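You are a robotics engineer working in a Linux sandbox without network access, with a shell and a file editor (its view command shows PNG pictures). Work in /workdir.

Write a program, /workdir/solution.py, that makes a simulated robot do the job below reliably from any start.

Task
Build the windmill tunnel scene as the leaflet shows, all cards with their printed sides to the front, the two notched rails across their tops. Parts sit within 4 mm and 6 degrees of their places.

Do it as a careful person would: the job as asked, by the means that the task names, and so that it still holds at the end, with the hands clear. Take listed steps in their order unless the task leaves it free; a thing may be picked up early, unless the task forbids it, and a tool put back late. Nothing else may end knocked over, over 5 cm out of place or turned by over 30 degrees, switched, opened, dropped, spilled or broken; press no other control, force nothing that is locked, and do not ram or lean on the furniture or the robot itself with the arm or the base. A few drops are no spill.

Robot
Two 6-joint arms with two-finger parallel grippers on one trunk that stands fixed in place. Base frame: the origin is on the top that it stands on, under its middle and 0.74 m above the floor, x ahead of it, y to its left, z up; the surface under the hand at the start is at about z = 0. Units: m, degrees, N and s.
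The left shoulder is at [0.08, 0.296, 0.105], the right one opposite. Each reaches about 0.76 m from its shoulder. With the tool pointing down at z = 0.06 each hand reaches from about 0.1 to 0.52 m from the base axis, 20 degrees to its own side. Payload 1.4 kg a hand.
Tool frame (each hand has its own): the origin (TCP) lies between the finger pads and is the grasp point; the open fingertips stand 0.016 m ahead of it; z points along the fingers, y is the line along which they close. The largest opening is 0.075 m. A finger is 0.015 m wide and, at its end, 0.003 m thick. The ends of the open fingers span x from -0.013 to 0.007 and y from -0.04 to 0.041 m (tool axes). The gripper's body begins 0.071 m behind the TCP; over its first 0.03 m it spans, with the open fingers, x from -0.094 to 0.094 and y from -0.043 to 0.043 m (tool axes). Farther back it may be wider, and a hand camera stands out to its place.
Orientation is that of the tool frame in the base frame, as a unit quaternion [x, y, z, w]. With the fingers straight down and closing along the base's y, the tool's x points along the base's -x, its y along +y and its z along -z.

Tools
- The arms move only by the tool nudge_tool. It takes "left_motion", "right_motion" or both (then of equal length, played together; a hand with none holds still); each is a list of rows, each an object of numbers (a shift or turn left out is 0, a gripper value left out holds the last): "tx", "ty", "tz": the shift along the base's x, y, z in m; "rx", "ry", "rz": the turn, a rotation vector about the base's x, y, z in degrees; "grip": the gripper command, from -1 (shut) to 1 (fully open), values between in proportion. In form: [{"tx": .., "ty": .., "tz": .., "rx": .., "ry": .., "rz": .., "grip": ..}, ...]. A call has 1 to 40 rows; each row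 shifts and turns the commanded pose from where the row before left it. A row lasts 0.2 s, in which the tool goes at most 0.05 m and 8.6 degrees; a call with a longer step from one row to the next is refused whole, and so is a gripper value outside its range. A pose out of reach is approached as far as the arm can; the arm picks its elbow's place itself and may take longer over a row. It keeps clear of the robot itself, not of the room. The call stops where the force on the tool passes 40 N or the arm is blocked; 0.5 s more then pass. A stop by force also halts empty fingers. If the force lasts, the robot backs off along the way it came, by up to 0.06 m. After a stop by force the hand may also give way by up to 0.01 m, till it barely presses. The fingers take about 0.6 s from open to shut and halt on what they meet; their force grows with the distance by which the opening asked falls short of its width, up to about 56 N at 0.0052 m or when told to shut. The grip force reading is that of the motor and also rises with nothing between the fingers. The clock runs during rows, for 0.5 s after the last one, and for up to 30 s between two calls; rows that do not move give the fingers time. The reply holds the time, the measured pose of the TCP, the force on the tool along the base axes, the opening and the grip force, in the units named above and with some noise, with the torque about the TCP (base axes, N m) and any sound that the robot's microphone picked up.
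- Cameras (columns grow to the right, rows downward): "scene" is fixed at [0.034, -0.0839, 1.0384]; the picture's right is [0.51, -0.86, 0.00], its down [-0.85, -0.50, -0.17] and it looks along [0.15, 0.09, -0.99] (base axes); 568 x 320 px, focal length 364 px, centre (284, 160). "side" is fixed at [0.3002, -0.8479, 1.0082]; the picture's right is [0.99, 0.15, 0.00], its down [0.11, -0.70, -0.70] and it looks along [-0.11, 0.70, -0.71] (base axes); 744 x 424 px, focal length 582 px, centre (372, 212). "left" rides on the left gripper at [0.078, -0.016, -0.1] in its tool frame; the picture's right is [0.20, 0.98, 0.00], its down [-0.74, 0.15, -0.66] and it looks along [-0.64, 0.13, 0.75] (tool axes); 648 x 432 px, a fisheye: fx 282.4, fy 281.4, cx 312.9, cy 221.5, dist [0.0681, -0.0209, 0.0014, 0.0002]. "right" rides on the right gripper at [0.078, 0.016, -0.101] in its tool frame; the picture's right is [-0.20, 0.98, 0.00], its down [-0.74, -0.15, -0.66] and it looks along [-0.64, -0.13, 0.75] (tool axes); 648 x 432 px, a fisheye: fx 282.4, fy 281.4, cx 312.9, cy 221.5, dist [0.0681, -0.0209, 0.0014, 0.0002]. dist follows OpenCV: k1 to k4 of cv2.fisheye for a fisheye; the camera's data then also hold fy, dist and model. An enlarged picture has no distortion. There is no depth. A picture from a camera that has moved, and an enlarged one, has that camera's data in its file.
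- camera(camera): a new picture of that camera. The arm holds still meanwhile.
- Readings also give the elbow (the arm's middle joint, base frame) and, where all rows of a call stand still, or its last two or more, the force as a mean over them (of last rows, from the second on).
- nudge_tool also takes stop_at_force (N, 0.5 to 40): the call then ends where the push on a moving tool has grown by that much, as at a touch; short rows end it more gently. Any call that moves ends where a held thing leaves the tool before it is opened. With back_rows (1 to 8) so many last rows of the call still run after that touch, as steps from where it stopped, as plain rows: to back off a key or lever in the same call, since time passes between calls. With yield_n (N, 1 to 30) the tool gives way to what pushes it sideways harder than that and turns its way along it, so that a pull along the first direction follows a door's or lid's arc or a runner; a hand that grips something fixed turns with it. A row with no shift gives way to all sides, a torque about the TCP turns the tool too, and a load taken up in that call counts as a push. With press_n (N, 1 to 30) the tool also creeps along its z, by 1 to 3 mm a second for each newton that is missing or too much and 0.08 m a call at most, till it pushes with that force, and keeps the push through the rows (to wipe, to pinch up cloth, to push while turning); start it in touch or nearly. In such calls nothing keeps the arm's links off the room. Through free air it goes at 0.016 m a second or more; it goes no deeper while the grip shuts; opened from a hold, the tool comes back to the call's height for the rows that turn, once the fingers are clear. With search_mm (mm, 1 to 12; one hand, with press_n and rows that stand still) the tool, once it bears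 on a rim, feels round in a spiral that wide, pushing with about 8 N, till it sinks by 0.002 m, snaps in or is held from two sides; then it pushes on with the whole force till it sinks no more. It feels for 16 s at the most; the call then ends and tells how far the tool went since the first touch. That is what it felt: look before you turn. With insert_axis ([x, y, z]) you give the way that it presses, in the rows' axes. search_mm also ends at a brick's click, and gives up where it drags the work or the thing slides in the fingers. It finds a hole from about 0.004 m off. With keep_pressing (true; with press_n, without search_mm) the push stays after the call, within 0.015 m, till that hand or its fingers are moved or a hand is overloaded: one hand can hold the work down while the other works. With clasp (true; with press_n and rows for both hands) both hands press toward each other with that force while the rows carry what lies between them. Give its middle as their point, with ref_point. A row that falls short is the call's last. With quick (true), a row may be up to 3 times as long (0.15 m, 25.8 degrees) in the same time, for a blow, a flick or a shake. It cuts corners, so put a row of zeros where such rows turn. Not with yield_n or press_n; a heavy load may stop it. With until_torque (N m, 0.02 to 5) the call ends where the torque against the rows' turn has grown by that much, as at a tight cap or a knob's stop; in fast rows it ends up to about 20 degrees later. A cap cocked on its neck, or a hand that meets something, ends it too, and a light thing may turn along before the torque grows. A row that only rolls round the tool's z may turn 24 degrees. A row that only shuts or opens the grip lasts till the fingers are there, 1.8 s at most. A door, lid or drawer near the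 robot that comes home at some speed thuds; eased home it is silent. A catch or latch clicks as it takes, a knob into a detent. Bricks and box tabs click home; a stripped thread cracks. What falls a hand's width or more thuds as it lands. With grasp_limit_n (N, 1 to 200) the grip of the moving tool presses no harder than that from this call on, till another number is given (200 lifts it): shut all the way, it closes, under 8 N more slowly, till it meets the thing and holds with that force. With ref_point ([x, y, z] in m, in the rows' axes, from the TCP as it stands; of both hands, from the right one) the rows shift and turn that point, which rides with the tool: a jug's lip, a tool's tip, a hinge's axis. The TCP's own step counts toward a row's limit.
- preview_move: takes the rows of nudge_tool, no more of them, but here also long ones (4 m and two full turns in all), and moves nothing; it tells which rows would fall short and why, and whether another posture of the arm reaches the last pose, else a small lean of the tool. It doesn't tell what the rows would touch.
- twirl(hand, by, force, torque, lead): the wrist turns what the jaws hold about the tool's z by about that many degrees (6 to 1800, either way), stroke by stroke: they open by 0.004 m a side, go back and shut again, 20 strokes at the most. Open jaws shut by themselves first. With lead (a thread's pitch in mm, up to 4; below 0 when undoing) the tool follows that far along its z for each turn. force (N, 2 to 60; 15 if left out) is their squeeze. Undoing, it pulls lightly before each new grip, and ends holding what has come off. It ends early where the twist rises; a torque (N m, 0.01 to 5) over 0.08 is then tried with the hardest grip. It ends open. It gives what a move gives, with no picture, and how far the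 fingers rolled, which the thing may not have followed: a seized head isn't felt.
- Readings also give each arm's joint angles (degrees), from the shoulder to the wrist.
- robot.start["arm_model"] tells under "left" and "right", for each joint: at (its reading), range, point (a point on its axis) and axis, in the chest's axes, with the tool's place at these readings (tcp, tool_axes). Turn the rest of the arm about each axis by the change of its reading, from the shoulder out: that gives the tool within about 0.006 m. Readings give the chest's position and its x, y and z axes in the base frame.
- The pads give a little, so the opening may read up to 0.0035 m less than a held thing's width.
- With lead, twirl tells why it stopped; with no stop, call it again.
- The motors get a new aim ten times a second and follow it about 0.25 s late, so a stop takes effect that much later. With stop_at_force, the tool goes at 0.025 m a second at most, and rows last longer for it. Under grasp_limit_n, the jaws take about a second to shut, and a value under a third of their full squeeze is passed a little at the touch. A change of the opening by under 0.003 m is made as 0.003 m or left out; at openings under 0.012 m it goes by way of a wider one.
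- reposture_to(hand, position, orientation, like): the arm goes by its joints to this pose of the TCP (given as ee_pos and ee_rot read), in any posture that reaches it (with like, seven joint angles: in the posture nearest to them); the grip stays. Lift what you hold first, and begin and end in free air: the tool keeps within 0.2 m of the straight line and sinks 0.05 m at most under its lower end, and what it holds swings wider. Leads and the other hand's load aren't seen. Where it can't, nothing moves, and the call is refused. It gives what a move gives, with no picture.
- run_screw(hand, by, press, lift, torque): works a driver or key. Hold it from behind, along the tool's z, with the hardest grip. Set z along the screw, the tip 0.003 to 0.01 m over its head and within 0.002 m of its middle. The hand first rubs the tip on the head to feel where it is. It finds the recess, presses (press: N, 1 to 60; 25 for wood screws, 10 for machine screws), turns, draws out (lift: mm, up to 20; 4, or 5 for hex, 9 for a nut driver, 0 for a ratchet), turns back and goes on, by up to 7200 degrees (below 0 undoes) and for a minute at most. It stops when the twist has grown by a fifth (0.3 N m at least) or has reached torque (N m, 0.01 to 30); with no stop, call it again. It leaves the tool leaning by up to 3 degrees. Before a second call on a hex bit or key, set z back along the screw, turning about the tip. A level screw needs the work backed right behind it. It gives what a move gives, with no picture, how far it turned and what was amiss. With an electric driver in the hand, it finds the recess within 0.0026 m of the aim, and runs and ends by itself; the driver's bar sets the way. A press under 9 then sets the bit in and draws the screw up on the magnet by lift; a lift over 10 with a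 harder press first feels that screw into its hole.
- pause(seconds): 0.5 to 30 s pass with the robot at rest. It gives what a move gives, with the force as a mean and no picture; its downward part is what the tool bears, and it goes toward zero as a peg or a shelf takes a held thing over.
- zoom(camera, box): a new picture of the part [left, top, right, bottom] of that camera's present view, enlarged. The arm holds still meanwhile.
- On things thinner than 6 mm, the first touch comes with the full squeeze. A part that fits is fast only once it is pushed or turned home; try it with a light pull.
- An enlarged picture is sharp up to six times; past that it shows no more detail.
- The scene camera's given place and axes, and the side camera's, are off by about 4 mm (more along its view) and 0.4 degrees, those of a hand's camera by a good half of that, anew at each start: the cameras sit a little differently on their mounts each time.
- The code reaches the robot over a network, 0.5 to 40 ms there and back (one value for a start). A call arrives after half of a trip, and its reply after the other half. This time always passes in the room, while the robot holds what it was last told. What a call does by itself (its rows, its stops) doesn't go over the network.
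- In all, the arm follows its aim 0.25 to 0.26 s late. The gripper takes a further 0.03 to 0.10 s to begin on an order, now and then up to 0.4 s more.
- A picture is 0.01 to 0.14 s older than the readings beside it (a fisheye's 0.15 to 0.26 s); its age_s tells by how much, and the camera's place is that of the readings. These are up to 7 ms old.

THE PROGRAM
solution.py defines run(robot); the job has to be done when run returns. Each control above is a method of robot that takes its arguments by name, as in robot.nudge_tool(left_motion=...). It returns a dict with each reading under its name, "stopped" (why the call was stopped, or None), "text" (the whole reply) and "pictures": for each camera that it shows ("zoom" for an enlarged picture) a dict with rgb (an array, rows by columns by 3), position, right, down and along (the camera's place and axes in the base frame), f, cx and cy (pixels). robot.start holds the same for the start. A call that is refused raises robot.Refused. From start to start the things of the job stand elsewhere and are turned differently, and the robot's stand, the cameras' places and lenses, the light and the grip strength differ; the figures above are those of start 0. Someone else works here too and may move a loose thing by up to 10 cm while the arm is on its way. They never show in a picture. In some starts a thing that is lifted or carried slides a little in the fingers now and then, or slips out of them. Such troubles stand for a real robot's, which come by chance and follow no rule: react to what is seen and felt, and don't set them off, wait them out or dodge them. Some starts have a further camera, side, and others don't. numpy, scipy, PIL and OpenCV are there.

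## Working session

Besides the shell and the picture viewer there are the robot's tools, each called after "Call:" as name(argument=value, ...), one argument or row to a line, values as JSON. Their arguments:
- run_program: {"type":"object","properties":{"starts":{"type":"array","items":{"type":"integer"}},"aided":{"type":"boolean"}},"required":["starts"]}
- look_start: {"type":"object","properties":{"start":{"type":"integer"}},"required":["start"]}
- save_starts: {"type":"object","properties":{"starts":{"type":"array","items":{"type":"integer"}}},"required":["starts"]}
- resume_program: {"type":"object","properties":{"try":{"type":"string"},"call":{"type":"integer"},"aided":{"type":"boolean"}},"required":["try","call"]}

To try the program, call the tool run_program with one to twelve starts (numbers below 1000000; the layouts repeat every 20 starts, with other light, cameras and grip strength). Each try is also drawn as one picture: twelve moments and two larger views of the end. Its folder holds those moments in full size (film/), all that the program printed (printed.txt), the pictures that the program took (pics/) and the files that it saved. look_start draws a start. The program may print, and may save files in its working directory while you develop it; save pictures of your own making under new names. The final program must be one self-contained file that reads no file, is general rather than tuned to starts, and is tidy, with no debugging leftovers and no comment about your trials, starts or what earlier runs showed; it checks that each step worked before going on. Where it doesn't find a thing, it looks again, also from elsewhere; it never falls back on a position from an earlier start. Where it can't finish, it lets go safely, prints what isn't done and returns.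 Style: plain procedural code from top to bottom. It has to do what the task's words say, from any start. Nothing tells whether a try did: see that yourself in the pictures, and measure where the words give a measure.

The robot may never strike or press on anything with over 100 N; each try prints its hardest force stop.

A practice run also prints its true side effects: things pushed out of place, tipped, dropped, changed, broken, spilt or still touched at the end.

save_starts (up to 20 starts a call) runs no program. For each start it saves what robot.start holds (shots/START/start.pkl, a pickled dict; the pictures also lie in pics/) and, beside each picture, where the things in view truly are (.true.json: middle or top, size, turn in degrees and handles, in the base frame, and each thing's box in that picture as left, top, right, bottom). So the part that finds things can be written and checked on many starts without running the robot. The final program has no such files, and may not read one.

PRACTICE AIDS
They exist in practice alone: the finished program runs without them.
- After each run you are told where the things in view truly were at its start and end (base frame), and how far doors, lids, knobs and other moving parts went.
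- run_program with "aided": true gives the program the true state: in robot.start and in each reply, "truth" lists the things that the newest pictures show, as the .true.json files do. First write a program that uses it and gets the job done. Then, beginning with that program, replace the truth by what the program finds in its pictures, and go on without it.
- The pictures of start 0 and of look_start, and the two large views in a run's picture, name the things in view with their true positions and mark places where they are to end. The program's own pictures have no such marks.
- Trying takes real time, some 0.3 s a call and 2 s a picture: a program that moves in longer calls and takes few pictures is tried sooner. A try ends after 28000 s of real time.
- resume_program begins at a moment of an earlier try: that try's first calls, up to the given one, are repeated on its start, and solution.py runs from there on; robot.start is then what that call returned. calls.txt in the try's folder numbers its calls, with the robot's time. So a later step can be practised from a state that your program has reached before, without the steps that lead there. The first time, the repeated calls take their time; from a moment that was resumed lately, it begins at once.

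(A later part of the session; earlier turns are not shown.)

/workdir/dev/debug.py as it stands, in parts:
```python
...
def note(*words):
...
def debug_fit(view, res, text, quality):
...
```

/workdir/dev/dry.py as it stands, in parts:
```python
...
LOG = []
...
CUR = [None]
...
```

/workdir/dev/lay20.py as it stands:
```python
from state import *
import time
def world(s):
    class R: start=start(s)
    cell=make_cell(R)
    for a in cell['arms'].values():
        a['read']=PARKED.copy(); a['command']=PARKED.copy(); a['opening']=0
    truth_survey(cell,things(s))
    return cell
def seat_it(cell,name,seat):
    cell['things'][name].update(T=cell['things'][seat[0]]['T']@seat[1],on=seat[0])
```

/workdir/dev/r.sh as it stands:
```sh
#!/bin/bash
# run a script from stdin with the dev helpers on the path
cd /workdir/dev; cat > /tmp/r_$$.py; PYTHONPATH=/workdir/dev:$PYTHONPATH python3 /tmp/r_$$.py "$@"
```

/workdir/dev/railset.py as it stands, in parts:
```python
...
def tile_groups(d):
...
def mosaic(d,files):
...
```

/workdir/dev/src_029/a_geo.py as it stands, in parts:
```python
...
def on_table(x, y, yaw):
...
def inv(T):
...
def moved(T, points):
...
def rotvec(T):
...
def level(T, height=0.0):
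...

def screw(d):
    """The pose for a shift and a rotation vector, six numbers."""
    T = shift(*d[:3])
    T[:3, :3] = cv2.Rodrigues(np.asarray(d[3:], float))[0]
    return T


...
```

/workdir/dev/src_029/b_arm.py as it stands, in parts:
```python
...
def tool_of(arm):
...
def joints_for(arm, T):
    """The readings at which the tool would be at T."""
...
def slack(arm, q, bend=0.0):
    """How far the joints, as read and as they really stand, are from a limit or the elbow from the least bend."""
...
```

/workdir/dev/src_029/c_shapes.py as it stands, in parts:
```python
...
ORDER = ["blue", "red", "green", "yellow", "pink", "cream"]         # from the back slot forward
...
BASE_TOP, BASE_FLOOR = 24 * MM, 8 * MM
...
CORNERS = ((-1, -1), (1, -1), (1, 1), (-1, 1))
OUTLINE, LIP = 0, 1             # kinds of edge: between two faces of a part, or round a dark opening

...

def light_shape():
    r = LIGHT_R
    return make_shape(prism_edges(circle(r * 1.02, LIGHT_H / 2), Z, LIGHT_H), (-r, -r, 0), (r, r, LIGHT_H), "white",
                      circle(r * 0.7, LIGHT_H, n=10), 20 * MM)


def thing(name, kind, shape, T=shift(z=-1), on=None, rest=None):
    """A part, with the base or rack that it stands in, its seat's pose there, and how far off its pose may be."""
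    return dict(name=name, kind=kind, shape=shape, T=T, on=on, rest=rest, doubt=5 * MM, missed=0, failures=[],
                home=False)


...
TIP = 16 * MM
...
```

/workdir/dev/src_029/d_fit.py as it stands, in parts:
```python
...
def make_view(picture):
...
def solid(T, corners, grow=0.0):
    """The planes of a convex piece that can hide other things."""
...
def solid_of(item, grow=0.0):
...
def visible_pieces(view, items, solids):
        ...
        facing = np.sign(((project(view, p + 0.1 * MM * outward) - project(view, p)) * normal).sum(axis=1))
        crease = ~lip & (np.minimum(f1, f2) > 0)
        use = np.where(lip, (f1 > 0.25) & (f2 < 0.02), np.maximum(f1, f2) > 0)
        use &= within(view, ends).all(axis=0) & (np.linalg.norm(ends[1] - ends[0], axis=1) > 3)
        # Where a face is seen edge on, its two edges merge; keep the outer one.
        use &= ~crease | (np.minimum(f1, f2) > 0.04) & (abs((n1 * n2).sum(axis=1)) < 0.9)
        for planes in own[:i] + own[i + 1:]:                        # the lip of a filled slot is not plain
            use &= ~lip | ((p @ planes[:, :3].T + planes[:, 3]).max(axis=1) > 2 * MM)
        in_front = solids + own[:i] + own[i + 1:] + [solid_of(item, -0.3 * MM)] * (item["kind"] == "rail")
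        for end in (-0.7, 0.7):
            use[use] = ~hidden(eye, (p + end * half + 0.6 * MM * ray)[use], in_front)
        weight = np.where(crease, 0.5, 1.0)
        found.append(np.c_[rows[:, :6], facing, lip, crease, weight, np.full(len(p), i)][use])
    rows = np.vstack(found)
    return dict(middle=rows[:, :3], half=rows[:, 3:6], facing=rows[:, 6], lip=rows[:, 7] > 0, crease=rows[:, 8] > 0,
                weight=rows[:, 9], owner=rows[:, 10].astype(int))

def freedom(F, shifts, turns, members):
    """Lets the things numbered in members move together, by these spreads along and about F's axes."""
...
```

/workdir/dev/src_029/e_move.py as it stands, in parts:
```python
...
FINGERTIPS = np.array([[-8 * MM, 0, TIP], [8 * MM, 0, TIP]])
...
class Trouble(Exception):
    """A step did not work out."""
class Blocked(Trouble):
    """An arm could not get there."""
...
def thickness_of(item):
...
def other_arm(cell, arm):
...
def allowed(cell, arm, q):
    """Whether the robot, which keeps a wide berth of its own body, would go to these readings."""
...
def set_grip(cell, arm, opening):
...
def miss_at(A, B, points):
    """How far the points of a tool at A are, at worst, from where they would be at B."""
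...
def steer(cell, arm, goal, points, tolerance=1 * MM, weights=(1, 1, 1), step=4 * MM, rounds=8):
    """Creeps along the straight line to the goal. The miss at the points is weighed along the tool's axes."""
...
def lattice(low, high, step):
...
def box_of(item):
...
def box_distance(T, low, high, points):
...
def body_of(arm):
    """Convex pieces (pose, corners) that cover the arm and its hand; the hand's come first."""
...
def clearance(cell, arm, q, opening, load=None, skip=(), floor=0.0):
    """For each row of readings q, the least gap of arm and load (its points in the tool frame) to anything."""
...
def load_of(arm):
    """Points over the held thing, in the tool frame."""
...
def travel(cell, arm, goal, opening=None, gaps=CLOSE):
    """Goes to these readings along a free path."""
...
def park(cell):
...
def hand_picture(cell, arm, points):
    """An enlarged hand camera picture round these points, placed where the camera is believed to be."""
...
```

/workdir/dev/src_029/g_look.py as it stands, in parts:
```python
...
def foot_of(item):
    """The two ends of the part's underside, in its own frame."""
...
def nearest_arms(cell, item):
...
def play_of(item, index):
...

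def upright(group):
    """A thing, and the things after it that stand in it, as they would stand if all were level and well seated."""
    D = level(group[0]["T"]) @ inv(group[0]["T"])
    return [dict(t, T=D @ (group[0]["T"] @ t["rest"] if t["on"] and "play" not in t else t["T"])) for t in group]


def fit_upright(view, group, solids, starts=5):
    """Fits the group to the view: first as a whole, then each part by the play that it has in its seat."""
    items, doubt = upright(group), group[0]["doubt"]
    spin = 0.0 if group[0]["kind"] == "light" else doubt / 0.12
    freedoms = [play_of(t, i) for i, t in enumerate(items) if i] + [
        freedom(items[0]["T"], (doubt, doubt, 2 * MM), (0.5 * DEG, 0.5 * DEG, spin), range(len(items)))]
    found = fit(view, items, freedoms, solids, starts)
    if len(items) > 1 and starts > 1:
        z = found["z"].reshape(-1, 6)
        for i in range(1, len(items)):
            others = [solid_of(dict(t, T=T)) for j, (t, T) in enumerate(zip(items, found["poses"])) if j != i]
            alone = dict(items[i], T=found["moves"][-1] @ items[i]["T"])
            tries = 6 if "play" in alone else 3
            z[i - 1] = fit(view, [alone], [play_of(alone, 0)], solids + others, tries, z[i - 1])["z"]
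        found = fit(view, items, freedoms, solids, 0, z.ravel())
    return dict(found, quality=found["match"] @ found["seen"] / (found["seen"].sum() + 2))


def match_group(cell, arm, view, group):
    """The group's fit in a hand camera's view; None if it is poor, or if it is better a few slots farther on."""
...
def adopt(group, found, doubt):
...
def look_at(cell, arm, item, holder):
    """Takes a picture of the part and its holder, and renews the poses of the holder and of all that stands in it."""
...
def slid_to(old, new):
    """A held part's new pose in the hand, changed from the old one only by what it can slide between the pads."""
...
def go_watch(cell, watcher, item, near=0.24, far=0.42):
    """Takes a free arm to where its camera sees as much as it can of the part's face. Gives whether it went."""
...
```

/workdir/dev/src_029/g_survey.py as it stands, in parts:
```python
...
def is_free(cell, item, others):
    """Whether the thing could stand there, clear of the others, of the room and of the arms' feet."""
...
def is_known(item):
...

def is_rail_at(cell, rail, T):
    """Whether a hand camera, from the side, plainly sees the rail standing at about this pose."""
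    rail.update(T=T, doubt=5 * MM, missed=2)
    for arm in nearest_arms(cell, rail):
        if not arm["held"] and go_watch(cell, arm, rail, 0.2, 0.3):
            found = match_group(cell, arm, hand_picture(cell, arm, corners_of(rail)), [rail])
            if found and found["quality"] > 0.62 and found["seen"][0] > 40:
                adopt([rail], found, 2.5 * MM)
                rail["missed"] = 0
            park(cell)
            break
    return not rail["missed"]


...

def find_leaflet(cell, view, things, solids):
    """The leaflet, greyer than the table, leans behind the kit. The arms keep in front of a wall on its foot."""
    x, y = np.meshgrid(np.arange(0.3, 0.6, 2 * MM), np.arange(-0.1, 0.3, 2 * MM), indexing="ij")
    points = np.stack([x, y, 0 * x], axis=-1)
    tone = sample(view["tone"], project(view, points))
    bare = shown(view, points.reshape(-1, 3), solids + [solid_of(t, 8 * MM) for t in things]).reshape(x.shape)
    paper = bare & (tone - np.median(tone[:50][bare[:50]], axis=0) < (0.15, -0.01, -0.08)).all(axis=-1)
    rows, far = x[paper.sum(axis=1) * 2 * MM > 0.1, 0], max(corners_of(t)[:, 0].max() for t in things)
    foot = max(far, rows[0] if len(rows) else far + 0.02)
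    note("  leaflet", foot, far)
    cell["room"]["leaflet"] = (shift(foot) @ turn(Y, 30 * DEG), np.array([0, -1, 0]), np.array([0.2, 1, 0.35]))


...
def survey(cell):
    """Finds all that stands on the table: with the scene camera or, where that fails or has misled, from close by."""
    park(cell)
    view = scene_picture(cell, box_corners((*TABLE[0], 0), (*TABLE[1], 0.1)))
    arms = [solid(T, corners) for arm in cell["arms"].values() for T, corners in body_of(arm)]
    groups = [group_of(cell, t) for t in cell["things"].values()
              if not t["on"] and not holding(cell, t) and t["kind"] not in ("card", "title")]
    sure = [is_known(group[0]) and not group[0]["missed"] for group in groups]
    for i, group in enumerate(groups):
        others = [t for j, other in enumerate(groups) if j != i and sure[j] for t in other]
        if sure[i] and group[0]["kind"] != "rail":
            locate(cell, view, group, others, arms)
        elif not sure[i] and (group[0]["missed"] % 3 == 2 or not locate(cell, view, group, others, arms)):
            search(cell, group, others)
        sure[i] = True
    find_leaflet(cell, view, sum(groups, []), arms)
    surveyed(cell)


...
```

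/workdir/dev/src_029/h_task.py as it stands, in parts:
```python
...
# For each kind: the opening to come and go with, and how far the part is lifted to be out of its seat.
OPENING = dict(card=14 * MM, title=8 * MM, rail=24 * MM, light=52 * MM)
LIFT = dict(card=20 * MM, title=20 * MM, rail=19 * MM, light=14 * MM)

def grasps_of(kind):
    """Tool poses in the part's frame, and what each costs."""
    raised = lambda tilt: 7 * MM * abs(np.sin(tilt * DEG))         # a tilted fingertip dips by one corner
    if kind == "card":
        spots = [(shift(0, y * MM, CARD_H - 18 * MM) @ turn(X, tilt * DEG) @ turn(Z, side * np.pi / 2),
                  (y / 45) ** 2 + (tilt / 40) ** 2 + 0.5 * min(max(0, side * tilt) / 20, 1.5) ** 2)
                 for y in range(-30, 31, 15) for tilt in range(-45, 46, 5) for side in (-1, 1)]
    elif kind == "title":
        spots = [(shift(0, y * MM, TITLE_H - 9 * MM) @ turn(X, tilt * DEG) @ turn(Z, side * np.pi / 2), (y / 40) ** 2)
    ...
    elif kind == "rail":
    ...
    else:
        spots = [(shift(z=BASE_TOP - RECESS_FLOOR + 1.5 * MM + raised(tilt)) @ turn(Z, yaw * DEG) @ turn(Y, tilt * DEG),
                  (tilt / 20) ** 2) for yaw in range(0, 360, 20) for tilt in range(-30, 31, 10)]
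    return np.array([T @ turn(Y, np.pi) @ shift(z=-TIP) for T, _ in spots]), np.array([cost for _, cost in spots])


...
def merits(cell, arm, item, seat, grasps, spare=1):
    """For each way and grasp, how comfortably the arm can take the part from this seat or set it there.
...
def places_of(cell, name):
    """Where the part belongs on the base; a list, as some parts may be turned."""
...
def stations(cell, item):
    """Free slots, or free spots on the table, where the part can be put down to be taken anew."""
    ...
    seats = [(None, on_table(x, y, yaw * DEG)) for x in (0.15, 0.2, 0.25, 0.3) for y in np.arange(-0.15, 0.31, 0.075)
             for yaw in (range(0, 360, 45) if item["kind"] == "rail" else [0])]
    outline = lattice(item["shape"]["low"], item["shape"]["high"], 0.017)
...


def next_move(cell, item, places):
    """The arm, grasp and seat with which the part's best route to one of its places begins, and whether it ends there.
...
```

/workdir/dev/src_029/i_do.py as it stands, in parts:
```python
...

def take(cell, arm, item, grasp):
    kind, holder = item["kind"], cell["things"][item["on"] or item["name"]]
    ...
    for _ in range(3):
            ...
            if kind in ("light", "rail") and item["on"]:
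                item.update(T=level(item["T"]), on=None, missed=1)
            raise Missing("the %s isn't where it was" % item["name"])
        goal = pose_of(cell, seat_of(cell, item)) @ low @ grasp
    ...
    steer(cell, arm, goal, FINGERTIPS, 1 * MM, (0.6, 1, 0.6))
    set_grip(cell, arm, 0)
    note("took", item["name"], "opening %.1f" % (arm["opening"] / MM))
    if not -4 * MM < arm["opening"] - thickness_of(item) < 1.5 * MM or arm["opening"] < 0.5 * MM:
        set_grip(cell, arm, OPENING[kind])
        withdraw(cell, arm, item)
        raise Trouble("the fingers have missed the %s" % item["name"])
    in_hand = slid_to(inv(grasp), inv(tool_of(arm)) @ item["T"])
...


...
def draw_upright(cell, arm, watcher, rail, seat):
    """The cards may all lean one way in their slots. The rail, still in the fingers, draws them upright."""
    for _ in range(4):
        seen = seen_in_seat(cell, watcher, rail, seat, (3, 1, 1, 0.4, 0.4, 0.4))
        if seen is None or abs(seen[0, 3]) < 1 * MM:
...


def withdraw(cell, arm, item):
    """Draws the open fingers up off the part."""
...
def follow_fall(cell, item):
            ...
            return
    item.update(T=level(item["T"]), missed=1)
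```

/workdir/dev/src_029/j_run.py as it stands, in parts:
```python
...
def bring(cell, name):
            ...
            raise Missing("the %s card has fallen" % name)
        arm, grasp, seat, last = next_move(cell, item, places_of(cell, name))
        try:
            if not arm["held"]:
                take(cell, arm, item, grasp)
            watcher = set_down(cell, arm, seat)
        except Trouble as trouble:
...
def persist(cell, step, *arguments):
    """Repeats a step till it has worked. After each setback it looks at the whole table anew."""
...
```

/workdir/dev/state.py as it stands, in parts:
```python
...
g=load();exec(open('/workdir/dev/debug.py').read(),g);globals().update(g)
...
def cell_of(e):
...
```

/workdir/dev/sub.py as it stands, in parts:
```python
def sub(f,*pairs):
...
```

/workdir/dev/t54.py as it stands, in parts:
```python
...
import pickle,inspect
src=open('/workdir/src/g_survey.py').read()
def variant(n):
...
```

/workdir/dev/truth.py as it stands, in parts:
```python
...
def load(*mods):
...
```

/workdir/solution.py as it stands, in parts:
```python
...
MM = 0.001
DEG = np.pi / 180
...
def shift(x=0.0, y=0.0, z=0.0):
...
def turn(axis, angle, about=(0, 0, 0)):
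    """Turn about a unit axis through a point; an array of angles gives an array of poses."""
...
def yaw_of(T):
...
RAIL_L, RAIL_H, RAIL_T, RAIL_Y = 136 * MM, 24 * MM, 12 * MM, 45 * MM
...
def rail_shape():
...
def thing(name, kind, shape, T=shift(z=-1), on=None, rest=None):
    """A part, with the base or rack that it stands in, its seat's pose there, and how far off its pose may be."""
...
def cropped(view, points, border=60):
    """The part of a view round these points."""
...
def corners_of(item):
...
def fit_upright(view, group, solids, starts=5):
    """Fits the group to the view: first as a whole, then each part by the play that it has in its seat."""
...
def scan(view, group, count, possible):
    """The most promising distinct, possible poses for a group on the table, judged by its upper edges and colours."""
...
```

View /workdir/dev/a.png

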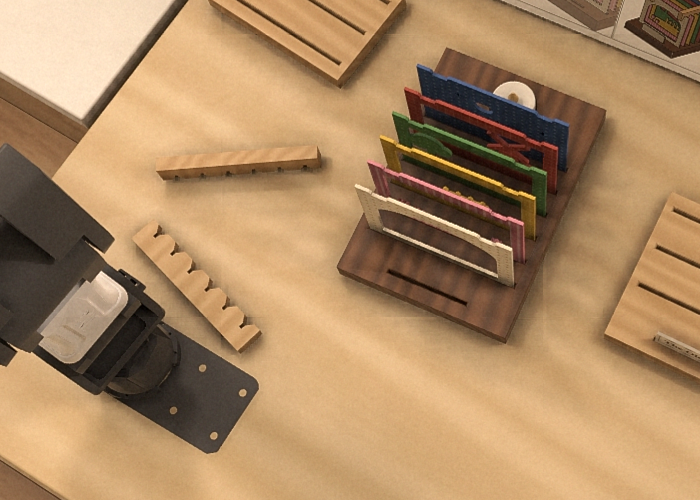

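```bash
cd /workdir; ls runs/030_start124 | head; grep -il "rail" runs/030_start124/*.txt runs/030_start124/*.json 2>/dev/null; cat dev/truth.py; cat dev/t55.py; grep -n "notched" -r dev/lay.txt | head -5; head -30 dev/lay.txt
```

```text
calls.txt
film
film.png
pics
printed.txt
solution.py
runs/030_start124/printed.txt
import json,glob,pickle,numpy as np,sys
def things(s):
    T={}
    for f in glob.glob(f'/workdir/shots/{s%20}/pics/*.true.json'):
        for t in json.load(open(f))['things']:
            T[(t['name'],tuple(t['centre']))]=t
    return list(T.values())
def start(s): return pickle.load(open(f'/workdir/shots/{s}/start.pkl','rb'))
def load(*mods):
    g={}
    fs=sorted(glob.glob('/workdir/src/*.py'))
    if mods: fs=[f for f in fs if f.split('/')[-1][0] in mods[0]]
    for f in fs: exec(compile(open(f).read(),f,'exec'),g)
    return g
"""locate() on scene mosaics, with the hand's check answered by the truth"""
from railset import *
part=int(sys.argv[1])
D=[d for d in sorted(glob.glob('/workdir/runs/02[0-9]*')) if os.path.exists(d+'/pics/000_scene.json') and len(tile_groups(d))>1]
for d in D[part::2]:
    s=int(d.split('start')[1]);cell=world(s%20);view=mosaic(d,tile_groups(d)[1]);T=cell['things'];del cell['room']['leaflet']
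    left=[T['rail 1']['T'],T['rail 2']['T']];log_=[]
    def check(cell,rail,P):
        m=[min(miss_at(P@turn(Z,x),R,foot_of(rail)) for x in (0,np.pi)) for R in left]
        log_.append(int(min(m)*1000))
        if min(m)<0.02: left.pop(int(np.argmin(m)));rail['T']=P;return True
        return False
    g['is_rail_at']=check
    others=[t for t in T.values() if t['kind']!='rail'];arms=[solid(P,c) for a in cell['arms'].values() for P,c in body_of(a)]
    ok=[]
    for n in (1,2):
        r=thing('rail','rail',rail_shape());ok.append(locate(cell,view,[r],others,arms))
        if ok[-1]: others.append(r)
    print(d[-12:],ok,log_,'FINE' if all(ok) and len(log_)==2 else '',flush=True)
7:    notched top rail [0.161, 0.311, 0.012] [0.012, 0.136, 0.024] 22.0 0 
8:    notched top rail [0.222, 0.279, 0.012] [0.012, 0.136, 0.024] 1.0 0 
21:    notched top rail [0.165, 0.32, 0.012] [0.012, 0.136, 0.024] -16.0 0 
22:    notched top rail [0.262, 0.303, 0.012] [0.012, 0.136, 0.024] 172.0 0 
36:    notched top rail [0.194, 0.3, 0.012] [0.012, 0.136, 0.024] 32.0 0 
== start 0 ['scene', 'right', 'left', 'side'] L [0.3873, 0.2213, 0.1279] R [0.3965, -0.2956, 0.1271] scene [ 0.034  -0.0839  1.0384] 363.5 (320, 568, 3) chest [-0.0, -0.0, 0.1051]
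    battery tea light [0.077, 0.074, 0.018] [0.038, 0.038, 0.035] -74.0 0 
    blue sky card [0.358, 0.298, 0.063] [0.13, 0.003, 0.116] -67.0 2 
    card rack [0.36, 0.298, 0.01] [0.148, 0.1, 0.019] -67.0 0 
    cream arch card [0.392, 0.311, 0.063] [0.13, 0.003, 0.116] -67.0 2 
    green tree card [0.35, -0.116, 0.063] [0.13, 0.003, 0.116] -56.0 2 
    notched top rail [0.161, 0.311, 0.012] [0.012, 0.136, 0.024] 22.0 0 
    notched top rail [0.222, 0.279, 0.012] [0.012, 0.136, 0.024] 1.0 0 
    pink tulip card [0.32, -0.136, 0.063] [0.13, 0.003, 0.116] -56.0 2 
    red windmill card [0.291, -0.157, 0.063] [0.13, 0.003, 0.116] -56.0 2 
    slotted base [0.353, 0.106, 0.012] [0.152, 0.218, 0.024] -89.0 0 
    spacing stick [0.31, -0.345, 0.007] [0.16, 0.021, 0.013] 0.0 0 
    spacing stick [0.31, -0.29, 0.007] [0.16, 0.021, 0.013] 0.0 0 
    white title card [0.26, -0.178, 0.023] [0.07, 0.002, 0.036] -56.0 0 
    yellow fence card [0.325, 0.284, 0.063] [0.13, 0.003, 0.116] -67.0 2 
== start 1 ['scene', 'right', 'left', 'side'] L [0.194, 0.5233, 0.1212] R [0.3977, -0.2964, 0.1247] scene [-0.0722 -0.0636  1.0655] 439.6 (320, 568, 3) chest [0.0001, -0.0001, 0.1049]
    battery tea light [0.086, 0.083, 0.018] [0.038, 0.038, 0.035] -95.0 0 
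    blue sky card [0.381, 0.356, 0.063] [0.13, 0.003, 0.116] -107.0 2 
    cream arch card [0.416, 0.345, 0.063] [0.13, 0.003, 0.116] -107.0 2 
    green tree card [0.43, -0.095, 0.063] [0.13, 0.003, 0.116] -101.0 2 
    notched top rail [0.165, 0.32, 0.012] [0.012, 0.136, 0.024] -16.0 0 
    notched top rail [0.262, 0.303, 0.012] [0.012, 0.136, 0.024] 172.0 0 
    pink tulip card [0.395, -0.088, 0.063] [0.13, 0.003, 0.116] -101.0 2 
    red windmill card [0.359, -0.081, 0.063] [0.13, 0.003, 0.116] -101.0 2 
    slotted base [0.325, 0.128, 0.012] [0.152, 0.218, 0.024] -94.0 0 
    spacing stick [0.31, -0.295, 0.007] [0.16, 0.021, 0.013] 0.0 0 
    spacing stick [0.31, -0.24, 0.007] [0.16, 0.021, 0.013] 0.0 0 
    white title card [0.322, -0.074, 0.023] [0.07, 0.002, 0.036] -101.0 0 
    yellow fence card [0.347, 0.366, 0.063] [0.13, 0.003, 0.116] -107.0 2 
== start 2 ['scene', 'right', 'left', 'side'] L [0.3955, 0.2958, 0.1231] R [0.3992, -0.2966, 0.1272] scene [ 0.2933 -0.0125  1.015 ] 361.0 (320, 568, 3) chest [-0.0001, -0.0001, 0.1053]
```

```bash
cd /workdir; dev/r.sh <<'EOF'
from railset import *
ON_SIDE = shift(0, RAIL_H / 2, RAIL_T / 2) @ turn(X, np.pi / 2)
def fallen_shape():
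    rows = rail_shape()["pieces"].copy()
    rows[:, :12] = (rows[:, :12].reshape(-1, 4, 3) @ ON_SIDE[:3, :3].T).reshape(-1, 12)
    rows[:, :3] += ON_SIDE[:3, 3]
    half = np.array([RAIL_L, RAIL_H, 0]) / 2
    return dict(rail_shape(), pieces=rows, low=-half, high=half + RAIL_T * Z)
d='/workdir/runs/030_start124'
G=tile_groups(d);v=mosaic(d,G[2]);cell=world(4)
for n in ('rail 1','rail 2'): print(n,cell['things'][n]['T'][:2,3],yaw_of(cell['things'][n]['T'])/DEG)
r=thing('rail 1','fallen',fallen_shape())
t0=time.time();P=scan(v,[r],16,lambda T:True);print(time.time()-t0)
np.set_printoptions(precision=3)
for T in P:
    there=[dict(r,T=T,doubt=2.5*MM)]
    f=fit_upright(cropped(v,corners_of(there[0])),there,[],1)
    print(T[:2,3],round(yaw_of(T)/DEG),'%.2f %.0f'%(f['quality'],f['seen'][0]))
EOF
```

```text
rail 1 [0.1 0.3] 73.0
rail 2 [0.2 0.3] 125.00000000000001
1.0398578643798828
[0.136 0.298] -105 0.85 79
[0.13  0.276] -105 0.65 79
[0.142 0.318] -105 0.66 79
[0.038 0.27 ] -90 0.50 79
[0.124 0.254] -105 0.55 79
[0.422 0.162] 96 0.49 89
[0.424 0.144] 96 0.57 90
[0.422 0.16 ] -84 0.52 88
[0.038 0.31 ] -90 0.49 79
[0.322 0.072] 6 0.54 91
[0.086 0.27 ] 87 0.49 79
[0.396 0.168] 96 0.59 88
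[0.07  0.396] -6 0.42 83
[0.28  0.066] 6 0.52 91
[0.426 0.124] 96 0.50 90
[0.034 0.322] -87 0.42 79
```

```bash
cd /workdir; dev/r.sh <<'EOF'
from railset import *
ON_SIDE = shift(0, RAIL_H / 2, RAIL_T / 2) @ turn(X, np.pi / 2)
half = np.array([RAIL_L, RAIL_H, 0]) / 2
np.set_printoptions(precision=2,suppress=True)
cell=world(4);T=cell['things']
print([ (n,T[n]['T'][:2,3]*1000,yaw_of(T[n]['T'])/DEG) for n in ('rail 1','rail 2')], cell['arms']['left']['point'][:2])
r=T['rail 1'];r.update(kind='fallen',shape=dict(r['shape'],low=-half,high=half+RAIL_T*Z),T=on_table(.136,.298,-105*DEG))
OPENING['fallen']=38*MM;LIFT['fallen']=15*MM
raised = lambda tilt: 7 * MM * abs(np.sin(tilt * DEG))
spots=[(x,tilt,side) for x in (-44,-22,0,22,44) for tilt in range(-50,51,10) for side in (0,np.pi)]
G=np.array([shift(x*MM,0,3*MM+raised(tilt))@turn(Y,tilt*DEG)@turn(Z,side)@turn(Y,np.pi)@shift(z=-TIP) for x,tilt,side in spots])
for a in cell['arms'].values():
    m=merits(cell,a,r,(None,r['T']),G)[0]
    for i in np.argsort(-m)[:6]:
        q=joints_for(a,r['T']@G[i])
        print(a['side'],spots[i],m[i],q/DEG,slack(a,q)/DEG,clearance(cell,a,q,38*MM,skip=['rail 1'],floor=-5*MM)/MM)
EOF
```

```text
[('rail 1', array([145., 288.]), np.float64(73.0)), ('rail 2', array([240., 323.]), np.float64(125.00000000000001))] [[0.06 0.3  0.06]
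 [0.08 0.3  0.11]]
left (-44, -30, 3.141592653589793) -1.1927491389958762 [-53.85   5.49 137.74  65.07  79.6   18.53] 22.93289097653957 [7.5]
left (-44, -20, 3.141592653589793) -1.2283783537884543 [-50.93  -6.09 142.4   62.07  81.98  22.77] 25.92751037373047 [6.94]
left (-44, -40, 3.141592653589793) -1.4964536501535284 [-55.83  16.65 133.02  68.73  77.82  14.91] 19.272482914965728 [5.7]
left (-22, -30, 3.141592653589793) -1.682390549343696 [-51.38   1.12 142.37  64.38  78.44  20.74] 23.62057740937148 [4.57]
left (-44, -10, 3.141592653589793) -1.9721711944665243 [-46.61 -18.01 146.84  59.98  85.26  28.02] 28.017293579530314 [3.52]
left (-22, -20, 3.141592653589793) -2.1624580388230963 [-47.74 -11.06 146.41  62.58  80.99  25.83] 25.41612956566299 [3.13]
right (-44, -50, 0) -inf [  81.17   45.59     nan     nan   85.28 -176.03] -58.02529753679718 [3.58]
right (-44, -50, 3.141592653589793) -inf [80.74 50.58   nan   nan 85.6   3.7 ] -57.29577951308232 [-1.84]
right (-44, -40, 0) -inf [  81.41   43.37     nan     nan   85.89 -175.09] -57.29577951308232 [2.74]
right (-44, -40, 3.141592653589793) -inf [80.86 48.01   nan   nan 86.23  4.5 ] -57.29577951308232 [6.15]
right (-44, -30, 0) -inf [  81.68   41.42     nan     nan   86.66 -174.21] -57.29577951308232 [2.01]
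right (-44, -30, 3.141592653589793) -inf [81.03 45.6    nan   nan 86.99  5.22] -57.29577951308232 [4.21]
```

```bash
cd /workdir; dev/r.sh <<'EOF'
import os; os.chdir('/workdir')
from sub import sub
sub('src/a_geo.py',('''def screw(d):''','''def is_aslant(T):
    return bool(T[2, 2] < np.cos(4 * DEG))


def screw(d):'''))
sub('src/c_shapes.py',
('''OUTLINE, LIP = 0, 1  ''','''RAILS = ("rail", "fallen")      # the kinds of a rail that stands on its notches and of one that lies on its side
ON_SIDE = shift(0, RAIL_H / 2, RAIL_T / 2) @ turn(X, np.pi / 2)     # the first kind's frame in that of the second
OUTLINE, LIP = 0, 1  '''),
('''def light_shape():''','''def fallen_shape():
    rows, half = rail_shape()["pieces"], np.array([RAIL_L, RAIL_H, 0]) / 2
    rows[:, :12] = (rows[:, :12].reshape(-1, 4, 3) @ ON_SIDE[:3, :3].T).reshape(-1, 12)
    rows[:, :3] += ON_SIDE[:3, 3]
    return dict(rail_shape(), pieces=rows, low=-half, high=half + RAIL_T * Z)


def light_shape():'''),
('''                home=False)''','''                home=False, upset=False)'''))
sub('src/d_fit.py',('''* (item["kind"] == "rail")''','''* (item["kind"] in RAILS)'''))
sub('src/g_look.py',
('''def upright(group):
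    """A thing, and the things after it that stand in it, as they would stand if all were level and well seated."""
''','''def is_propped(item):
    """Whether it is a dropped rail that rests on something else, or on the other hand, and so is not level."""
    return item["upset"] and is_aslant(item["T"])


def upright(group):
    """A thing, and the things after it that stand in it, as they would stand if all were level and well seated."""
    if is_propped(group[0]):
        return group
'''),
('''    freedoms = [play_of(t, i) for i, t in enumerate(items) if i] + [
        freedom(items[0]["T"], (doubt, doubt, 2 * MM), (0.5 * DEG, 0.5 * DEG, spin), range(len(items)))]
''','''    pivot, tilt = items[0]["T"], (0.5 * DEG, 0.5 * DEG)
    if is_propped(group[0]):                                        # it pivots on its lower end
        pivot, tilt = pivot @ shift(-np.sign(pivot[2, 0]) * RAIL_L / 2), (spin, 2 * spin)
    freedoms = [play_of(t, i) for i, t in enumerate(items) if i] + [
        freedom(pivot, (doubt, doubt, 2 * MM), (*tilt, spin), range(len(items)))]
'''))
s=open('src/g_survey.py').read()
a,b=s.index('def is_rail_at'),s.index('def find_leaflet')
s=s[:a]+'''def forms_of(rail):
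    """A rail stands on its notches. After a fall it may also lie on its side."""
    forms = [dict(rail, kind="rail", shape=rail_shape()), dict(rail, kind="fallen", shape=fallen_shape())]
    return forms if rail["upset"] else forms[:1]


def lies_of(item, T):
    """The poses that a thing may have at this spot: after a fall, either end of a rail may rest on something."""
    return [level(T)] + [level(T) @ turn(Y, s * 12 * DEG, s * RAIL_L / 2 * X) for s in (-1, 1) if item["upset"]]


def is_rail_at(cell, rail, guess):
    """Whether a hand camera plainly sees the rail, from its notched side, about as guessed."""
    rail.update(guess, doubt=5 * MM, missed=2)
    for arm in nearest_arms(cell, rail):
        if not arm["held"] and go_watch(cell, arm, rail, 0.2, 0.3):
            view = hand_picture(cell, arm, corners_of(rail))
            fits = [match_group(cell, arm, view, [dict(rail, T=T)]) for T in lies_of(rail, rail["T"])]
            if plain := [found for found in fits if found and found["quality"] > 0.62 and found["seen"][0] > 40]:
                adopt([rail], max(plain, key=lambda found: found["quality"]), 2.5 * MM)
                rail["missed"] = 0
            park(cell)
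            break
    return not rail["missed"]


def fit_near(view, group, T, solids, starts):
    there = [dict(group[0], T=T, doubt=2.5 * MM)] + group[1:]
    return fit_upright(cropped(view, np.vstack([corners_of(t) for t in upright(there)])), there, solids, starts)


def sightings(cell, view, group, others, solids, count):
    """The group's fits at its last known spot and at the most promising ones in the view."""
    holder = group[0]
    possible = lambda T: is_free(cell, dict(holder, T=T), others)
    spots = [holder["T"]] * is_known(holder) + scan(view, group, count, lambda T: any(map(possible, lies_of(holder, T))))
    fits = (fit_near(view, group, T, solids, 1) for spot in spots for T in lies_of(holder, spot))
    return [found for found in fits if found["seen"].sum() > 15 and possible(found["poses"][0])]


def locate_rail(cell, view, rail, others, solids):
    """From above, many a straight edge looks like a rail, so a hand camera has to confirm it."""
    guesses = [((0.4 - found["quality"]) * found["seen"].sum(), dict(form, T=level(found["poses"][0])))
               for form in forms_of(rail) for found in sightings(cell, view, [form], others, solids, 16)
               if found["quality"] > 0.56]
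    best = [guess for _, guess in sorted(guesses, key=lambda guess: guess[0])]
    note("  rails", [(g["kind"], "%.1f" % -e, g["T"][:2, 3] / MM, round(yaw_of(g["T"]) / DEG)) for e, g in sorted(guesses, key=lambda guess: guess[0])[:6]])
    return any(is_rail_at(cell, rail, guess) for guess in best[:6 if rail["upset"] else 3])


def locate(cell, view, group, others, arms):
    """Looks for a group anywhere in the view, in which the other things and the arms' solids may hide some of it.

    Renews the group's poses, and gives whether it was found."""
    holder, solids = group[0], arms + [solid_of(t, 1 * MM) for t in others]
    if holder["kind"] in RAILS:
        return locate_rail(cell, view, holder, others, solids)
    fits = sightings(cell, view, group, others, solids, 8)
    note("  locate", holder["name"], sorted(("%.2f" % f["quality"] for f in fits), reverse=True)[:4])
    if not fits:
        return False
    unmoved = lambda f: miss_at(f["poses"][0], holder["T"], foot_of(holder)) < 10 * MM
    found = fit_near(view, group, max(fits, key=lambda f: f["quality"] + 0.05 * unmoved(f))["poses"][0], solids, 5)
    debug_fit(view, found, holder["name"], found["quality"])
    if found["quality"] > 0.58:
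        adopt(group, found, 5 * MM)
    return found["quality"] > 0.58


'''+s[b:]
open('src/g_survey.py','w').write(s)
sub('src/g_survey.py',('''if sure[i] and group[0]["kind"] != "rail":''','''if sure[i] and group[0]["kind"] not in RAILS:'''))
sub('src/h_task.py',
('''rail=24 * MM, light=52 * MM)''','''rail=24 * MM, fallen=38 * MM, light=52 * MM)'''),
('''rail=19 * MM, light=14 * MM)''','''rail=19 * MM, fallen=19 * MM, light=14 * MM)'''),
('''    else:
        spots = [(shift(z=BASE_TOP''','''    elif kind == "fallen":                                          # near an end, to leave room for the other hand
        spots = [(shift(x * MM, 0, 3 * MM + raised(tilt)) @ turn(Y, tilt * DEG) @ turn(Z, side), (tilt / 30) ** 2)
                 for x in (-44, 44) for tilt in range(-30, 31, 5) for side in (0, np.pi)]
    else:
        spots = [(shift(z=BASE_TOP'''),
('''if item["kind"] == "rail" else [0])]''','''if item["kind"] in RAILS else [0])]'''))
EOF
grep -n "upright(\|upright\b" src/*.py | head -20
```

```text
src/b_arm.py:5:SQUARE = np.array([0, 0, 90, 90, 90, 0]) * DEG          # upper arm upright, tool straight down
src/g_look.py:53:def upright(group):
src/g_look.py:61:def fit_upright(view, group, solids, starts=5):
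src/g_look.py:63:    items, doubt = upright(group), group[0]["doubt"]
src/g_look.py:85:    found = fit_upright(view, group, solids)
src/g_look.py:92:            rival = fit_upright(view, [beside] + [t for t in group if t["on"]], solids, 1)
src/g_survey.py:31:    for item in upright([dict(group[0], T=np.eye(4))] + group[1:]):
src/g_survey.py:104:    return fit_upright(cropped(view, np.vstack([corners_of(t) for t in upright(there)])), there, solids, starts)
src/g_survey.py:231:        fits = (fit_upright(view, [dict(group[0], T=T)] + group[1:], solids) for T in poses)
src/i_do.py:115:def draw_upright(cell, arm, watcher, rail, seat):
src/i_do.py:116:    """The cards may all lean one way in their slots. The rail, still in the fingers, draws them upright."""
src/i_do.py:167:            draw_upright(cell, arm, watcher or arm, item, seat)
```

```bash
cd /workdir; dev/r.sh <<'EOF'
import os; os.chdir('/workdir')
from sub import sub
sub('src/i_do.py',
('''                item.update(T=level(item["T"]), on=None, missed=1)
''','''                mark_lost(cell, item)
'''),
('''    set_grip(cell, arm, 0)
    note("took", item["name"], "opening %.1f" % (arm["opening"] / MM))
    if not -4 * MM < arm["opening"] - thickness_of(item) < 1.5 * MM or arm["opening"] < 0.5 * MM:
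        set_grip(cell, arm, OPENING[kind])
        withdraw(cell, arm, item)
''','''    if not close_on(cell, arm, item):
        withdraw(cell, arm, item)
'''),
('''def take(cell, arm, item, grasp):''','''def close_on(cell, arm, item):
    """Shuts the fingers, and opens them again unless they stand as far apart as the part is thick."""
    set_grip(cell, arm, 0)
    note("took", item["name"], "opening %.1f" % (arm["opening"] / MM))
    if -4 * MM < arm["opening"] - thickness_of(item) < 1.5 * MM and arm["opening"] > 0.5 * MM:
        return True
    set_grip(cell, arm, OPENING[item["kind"]])
    return False


def take(cell, arm, item, grasp):'''),
('''            return
    item.update(T=level(item["T"]), missed=1)
''','''            return
    mark_lost(cell, item)


def mark_lost(cell, item):
    """The part has fallen somewhere. From now on, any rail may lie on its side or rest on something else."""
    item.update(T=level(item["T"]), on=None, missed=1)
    for other in cell["things"].values():
        other["upset"] = other["kind"] in RAILS


# ---------------------------------------------------------------- standing a fallen rail up
# One hand picks it up by its width and holds it out, and the other takes it over by its top.

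STAND_OFF = shift(z=-45 * MM)           # from a grasp to where the fingers are clear of the rail


def hold_out(cell, giver):
    """Carries the rail to free air between the arms, turned so that the other hand can come at its top."""
    taker, rail = other_arm(cell, giver), giver["held"]
    rng, n = np.random.default_rng(len(rail["failures"]) + rail["missed"]), 20000
    T = turn(Z, rng.uniform(0, 2 * np.pi, n)) @ turn(Y, rng.uniform(-0.5, 0.5, n) * np.pi)
    T = T @ turn(X, rng.uniform(-0.5, 0.5, n) * np.pi)
    T[:, :3, 3] = rng.uniform((0.2, -0.05, 0.2), (0.35, 0.05, 0.35), (n, 3))
    grasp = shift(z=RAIL_H) @ turn(Y, np.pi)
    q = joints_for(giver, T @ inv(giver["in_hand"] @ ON_SIDE))
    room = np.min([slack(giver, q, 24 * DEG)] + [slack(taker, joints_for(taker, T @ grasp @ back), 24 * DEG)
                                                 for back in (np.eye(4), STAND_OFF)], axis=0)
    best = np.argsort(-room)[:40]
    for i in best[clearance(cell, giver, q[best], giver["opening"], load_of(giver)) > 0.04]:
        note("  hold out", room[i] / DEG, T[i, :3, 3] / MM, T[i, :3, 0], T[i, :3, 2], q[i] / DEG)
        with suppress(Blocked):
            return travel(cell, giver, q[i])
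    raise Blocked("no room to hand the %s over" % rail["name"])


def hand_over(cell, giver):
    taker, rail = other_arm(cell, giver), giver["held"]
    hold_out(cell, giver)
    standing, (grasps, cost) = forms_of(rail)[0], grasps_of("rail")
    goals = rail["T"] @ ON_SIDE @ grasps
    merit = merits(cell, taker, standing, (None, rail["T"] @ ON_SIDE), grasps)[0] - cost
    grasp = next((grasps[i] for i in np.argsort(-merit)[:12]
                  if np.isfinite(merit[i]) and allowed(cell, taker, joints_for(taker, goals[i]))), None)
    if grasp is None:
        raise Trouble("no grasp to take the %s over" % rail["name"])
    note("  over", merit.max(), grasp[:3, 2], moved(grasp, TIP * Z) / MM, grasp[:3, 0], joints_for(taker, rail["T"] @ ON_SIDE @ grasp) / DEG)
    travel(cell, taker, joints_for(taker, rail["T"] @ ON_SIDE @ grasp @ STAND_OFF), OPENING["rail"])
    rail["doubt"] = 5 * MM
    was = rail["T"]
    look_at(cell, taker, rail, rail)
    note("  seen", (inv(was) @ rail["T"])[:3, 3] / MM, rotvec(inv(was) @ rail["T"]) / DEG)
    giver["in_hand"], goal = inv(tool_of(giver)) @ rail["T"], rail["T"] @ ON_SIDE @ grasp
    there = all(steer(cell, taker, goal @ shift(z=-back), FINGERTIPS, 1.2 * MM) < 3.5 * MM for back in (14 * MM, 0))
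    if not (there and close_on(cell, taker, standing)):
        steer(cell, taker, goal @ STAND_OFF, FINGERTIPS, 3 * MM, step=8 * MM, rounds=2)
        raise Trouble("the fingers don't get round the %s" % rail["name"])
    in_hand = slid_to(inv(grasp), inv(tool_of(taker)) @ rail["T"] @ ON_SIDE)
    rail.update(kind="rail", shape=standing["shape"], failures=[])
    taker.update(held=rail, in_hand=in_hand, as_taken=in_hand)
    giver["held"] = None
    set_grip(cell, giver, OPENING["fallen"])
    steer(cell, giver, tool_of(giver) @ STAND_OFF, FINGERTIPS, 3 * MM, step=8 * MM, rounds=2)
'''))
sub('src/j_run.py',
('''    for _ in range(4):
        park(cell)''','''    for _ in range(5):
        park(cell)'''),
('''        arm, grasp, seat, last = next_move(cell, item, places_of(cell, name))
        try:
            if not arm["held"]:
                take(cell, arm, item, grasp)
''','''        fallen = item["kind"] == "fallen"
        arm, grasp, seat, last = next_move(cell, item, stations(cell, item) if fallen else places_of(cell, name))
        try:
            if not arm["held"]:
                take(cell, arm, item, grasp)
            if fallen:
                hand_over(cell, arm)
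                continue
'''))
EOF
cat > dev/t70.py <<'EOF'
"""locate a dropped rail in the scene pictures of 124 and 64"""
from railset import *
np.set_printoptions(precision=0,suppress=True)
g['note']=lambda *w:print(*w)
g['is_rail_at']=lambda *a:True
d='/workdir/runs/030_start124';v=mosaic(d,tile_groups(d)[2]);cell=world(4);T=cell['things'];del cell['room']['leaflet']
for n in ORDER: seat_it(cell,n,places_of(cell,n)[0])
arms=[solid(P,c) for a in cell['arms'].values() for P,c in body_of(a)]
r=T['rail 1'];mark_lost(cell,r);t0=time.time()
locate(cell,v,[r],[t for t in T.values() if t is not r],arms);print(time.time()-t0)
import pickle
e=pickle.load(open('/workdir/runs/023_start64/log062.pkl','rb'))
v=dict(make_view(dict(e['pic'],rgb=cv2.imread('/workdir/runs/023_start64/scene062.png')[...,::-1])),T=e['T'])
cell=cell_of(e);T=cell['things']
for t in T.values(): t['upset']=False
print([(t['name'],np.array(t['centre'])*1000,t['yaw']+90,t['tilt']) for t in e['truth'] or [] if 'notched' in t['name']])
r=T['rail 1'];mark_lost(cell,r);print(T['rail 2']['T'][:2,3]*1000)
locate(cell,v,[r],[t for t in T.values() if t is not r],arms)
EOF
cd dev; python3 t70.py
```

```text
  rails [('fallen', '34.0', array([136., 297.]), -105), ('fallen', '33.5', array([136., 297.]), -105), ('fallen', '30.3', array([136., 296.]), -105), ('fallen', '19.8', array([141., 318.]), -105), ('fallen', '18.0', array([130., 276.]), -105), ('fallen', '17.9', array([141., 316.]), -105)]
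8.498666048049927
[('notched top rail', array([214., 302.,  27.]), 74.0, 13), ('notched top rail', array([240., 323.,  12.]), 126.0, 0)]
[242. 324.]
  rails [('rail', '23.8', array([217., 307.]), 74), ('rail', '21.9', array([216., 300.]), 74), ('rail', '19.6', array([214., 295.]), 74), ('rail', '15.7', array([210., 281.]), 75), ('rail', '14.8', array([211., 281.]), 74), ('fallen', '14.2', array([ 372., -294.]), -178)]
```

```bash
cd /workdir; cat > dev/t71.py <<'EOF'
"""dry run: a rail lies on its side somewhere near its start; cards are in place"""
from dry import *
np.set_printoptions(precision=1,suppress=True,linewidth=200)
verbose=len(sys.argv)<6
if verbose: g['note']=lambda *w: print(*w) if w[0] in ('  hold out','  over','==') and len(w)>3 else None
def set_grip2(cell, arm, opening):
    it=CUR[0];o=other_arm(cell,arm)
    arm["opening"] = opening or (RAIL_T if o['held'] else thickness_of(it))
g['set_grip']=set_grip2
for seed in map(int,sys.argv[1:]):
    rng=np.random.default_rng(seed);cell=world(seed%20);T=cell['things']
    class R: Refused = KeyError
    cell['robot']=R
    for n in ['light']+ORDER:
        s=places_of(cell,n)[0];seat_it(cell,n,s);T[n].update(rest=s[1],home=True,place=s[1])
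    r=T['rail %d'%(1+seed//20%2)];P=r['T'];mark_lost(cell,r);r.update(forms_of(r)[1],missed=0)
    for _ in range(100):
        r['T']=shift(*rng.uniform(-.04,.04,2))@P@turn(Z,rng.uniform(-.5,.5)+np.pi*rng.integers(2))
        pts=moved(r['T'],lattice(r['shape']['low'],r['shape']['high'],.01))
        if all(box_distance(*box_of(t),pts).min()>0.003 for t in T.values() if t is not r) and np.linalg.norm((pts-[.06,.3,0])[:,:2],axis=1).min()>.05: break
    LOG.clear();t0=time.time();p=r['T'][:2,3]*1000,round(yaw_of(r['T'])/DEG)
    try: persist(cell,bring_,r['name'])
    except Trouble as e: LOG.append('FAILED')
    out = [x for i, x in enumerate(LOG) if not (x[0] in "[n" and x in LOG[:i])]
    print(seed,*p," ".join(out),"%.0fs"%(time.time()-t0),flush=True)
EOF
cd dev; python3 t71.py 4 7 22
```

```text
== rail 1 right merit -3.0 0.0 None [150. 150.] [-0.4  0.  -0.9] [44.  0.  6.]
  hold out 37.34568650446598 [202.8 -43.9 238.6] [-0.8 -0.5 -0.3] [-0.6  0.6  0.5] [ 50.6 -37.9 117.5  50.   72.4  26.9]
  over -1.465650033392628 [ 0.3  0.  -0.9] [-22.    0.   17.9] [ 0.9 -0.   0.3] [ 51.3 -23.4 112.8  37.8  76.3  73.4]
== rail 1 left merit -1.2 0.0 base [-11. -45.] [ 0.3 -0.  -0.9] [-22.   -0.   17.9]
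4 [180.4 288.9] -80 rR 3s
== rail 1 left merit -2.1 0.0 None [150. 150.] [ 0.  0. -1.] [44.  0.  3.]
  hold out 65.66447933883877 [340.7  41.7 297.3] [0.4 0.1 0.9] [-0.6 -0.8  0.3] [ 40.5 -21.5 103.5  22.3  90.6  17.9]
  over -0.8432768774106831 [ 0.2  0.  -1. ] [ 0.   0.  16.7] [-1.   0.  -0.2] [ 46.9 -20.5 118.4  -0.4  84.9  13.7]
== rail 1 right merit -2.7 -2.2 None [150.   0.] [ 0.2  0.  -1. ] [ 0.   0.  16.7]
== rail 1 left merit -1.2 0.0 base [-11. -45.] [-0.3  0.  -1. ] [ 0.   0.  17.3]
7 [205.  263.8] -87 rL rL 8s
== rail 2 left merit -2.1 0.0 None [200.  75.] [-0.  0. -1.] [44.  0.  3.]
  hold out 14.501920354196363 [223.8  44.2 210.4] [ 0.9  0.4 -0.1] [ 0.4 -0.8  0.4] [  51.9  -11.5   97.    69.5   80.1 -100.8]
  over -2.5844024954094573 [ 0.4  0.  -0.9] [-22.    0.   18.5] [-0.9  0.  -0.4] [ 39.7 -18.8 124.1  20.8  47.4  56.1]
== rail 2 right merit -0.5 0.0 base [-11. -45.] [ 0.4  0.  -0.9] [-22.    0.   18.5]
22 [277.3 255.9] -116 rL 3s
```

```bash
cd /workdir/dev; (python3 t71.py $(seq 0 2 78) > /tmp/a.txt &  python3 t71.py $(seq 1 2 79) > /tmp/b.txt; wait); cat /tmp/a.txt /tmp/b.txt | sort -n | awk '{ if ($0 ~ /FAILED|\[[a-z]|nowatch/) print; else n++ } END {print n, "clean"}'
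```

```text
2 [174.9 283.9] 140 rL [no room to hand the rail 1 over] rL 9s
3 [152.9 263.9] -81 [no grasp for the rail 1] FAILED 14s
5 [149.3 249.7] 92 rL [no room to hand the rail 1 over] rL 7s
6 [172.1 292.5] -89 rL [no room to hand the rail 1 over] rL 6s
11 [ 84.3 165.9] -85 rL [no grasp to take the rail 1 over] FAILED 9s
12 [132.3 202.5] 76 rL [no room to hand the rail 1 over] rL 7s
19 [166.6 284.1] 88 rL [no room to hand the rail 1 over] rL 9s
28 [258.  305.4] 125 rL [no room to hand the rail 2 over] rL 10s
45 [185.8 281.3] -66 rL [no grasp to take the rail 1 over] FAILED 9s
49 [169.  270.5] -122 rL [no room to hand the rail 1 over] rL 9s
51 [106.2 205.3] 72 rL [no room to hand the rail 1 over] rL 6s
53 [155.4 303.3] -108 rL [no room to hand the rail 1 over] rL 9s
59 [180.  276.1] 79 rL [no room to hand the rail 1 over] rL 8s
62 [296.7 299.8] -76 rL [no grasp for the rail 2] FAILED 2s
71 [138.3 221.2] 95 [no grasp for the rail 2] FAILED 11s
65 clean
```

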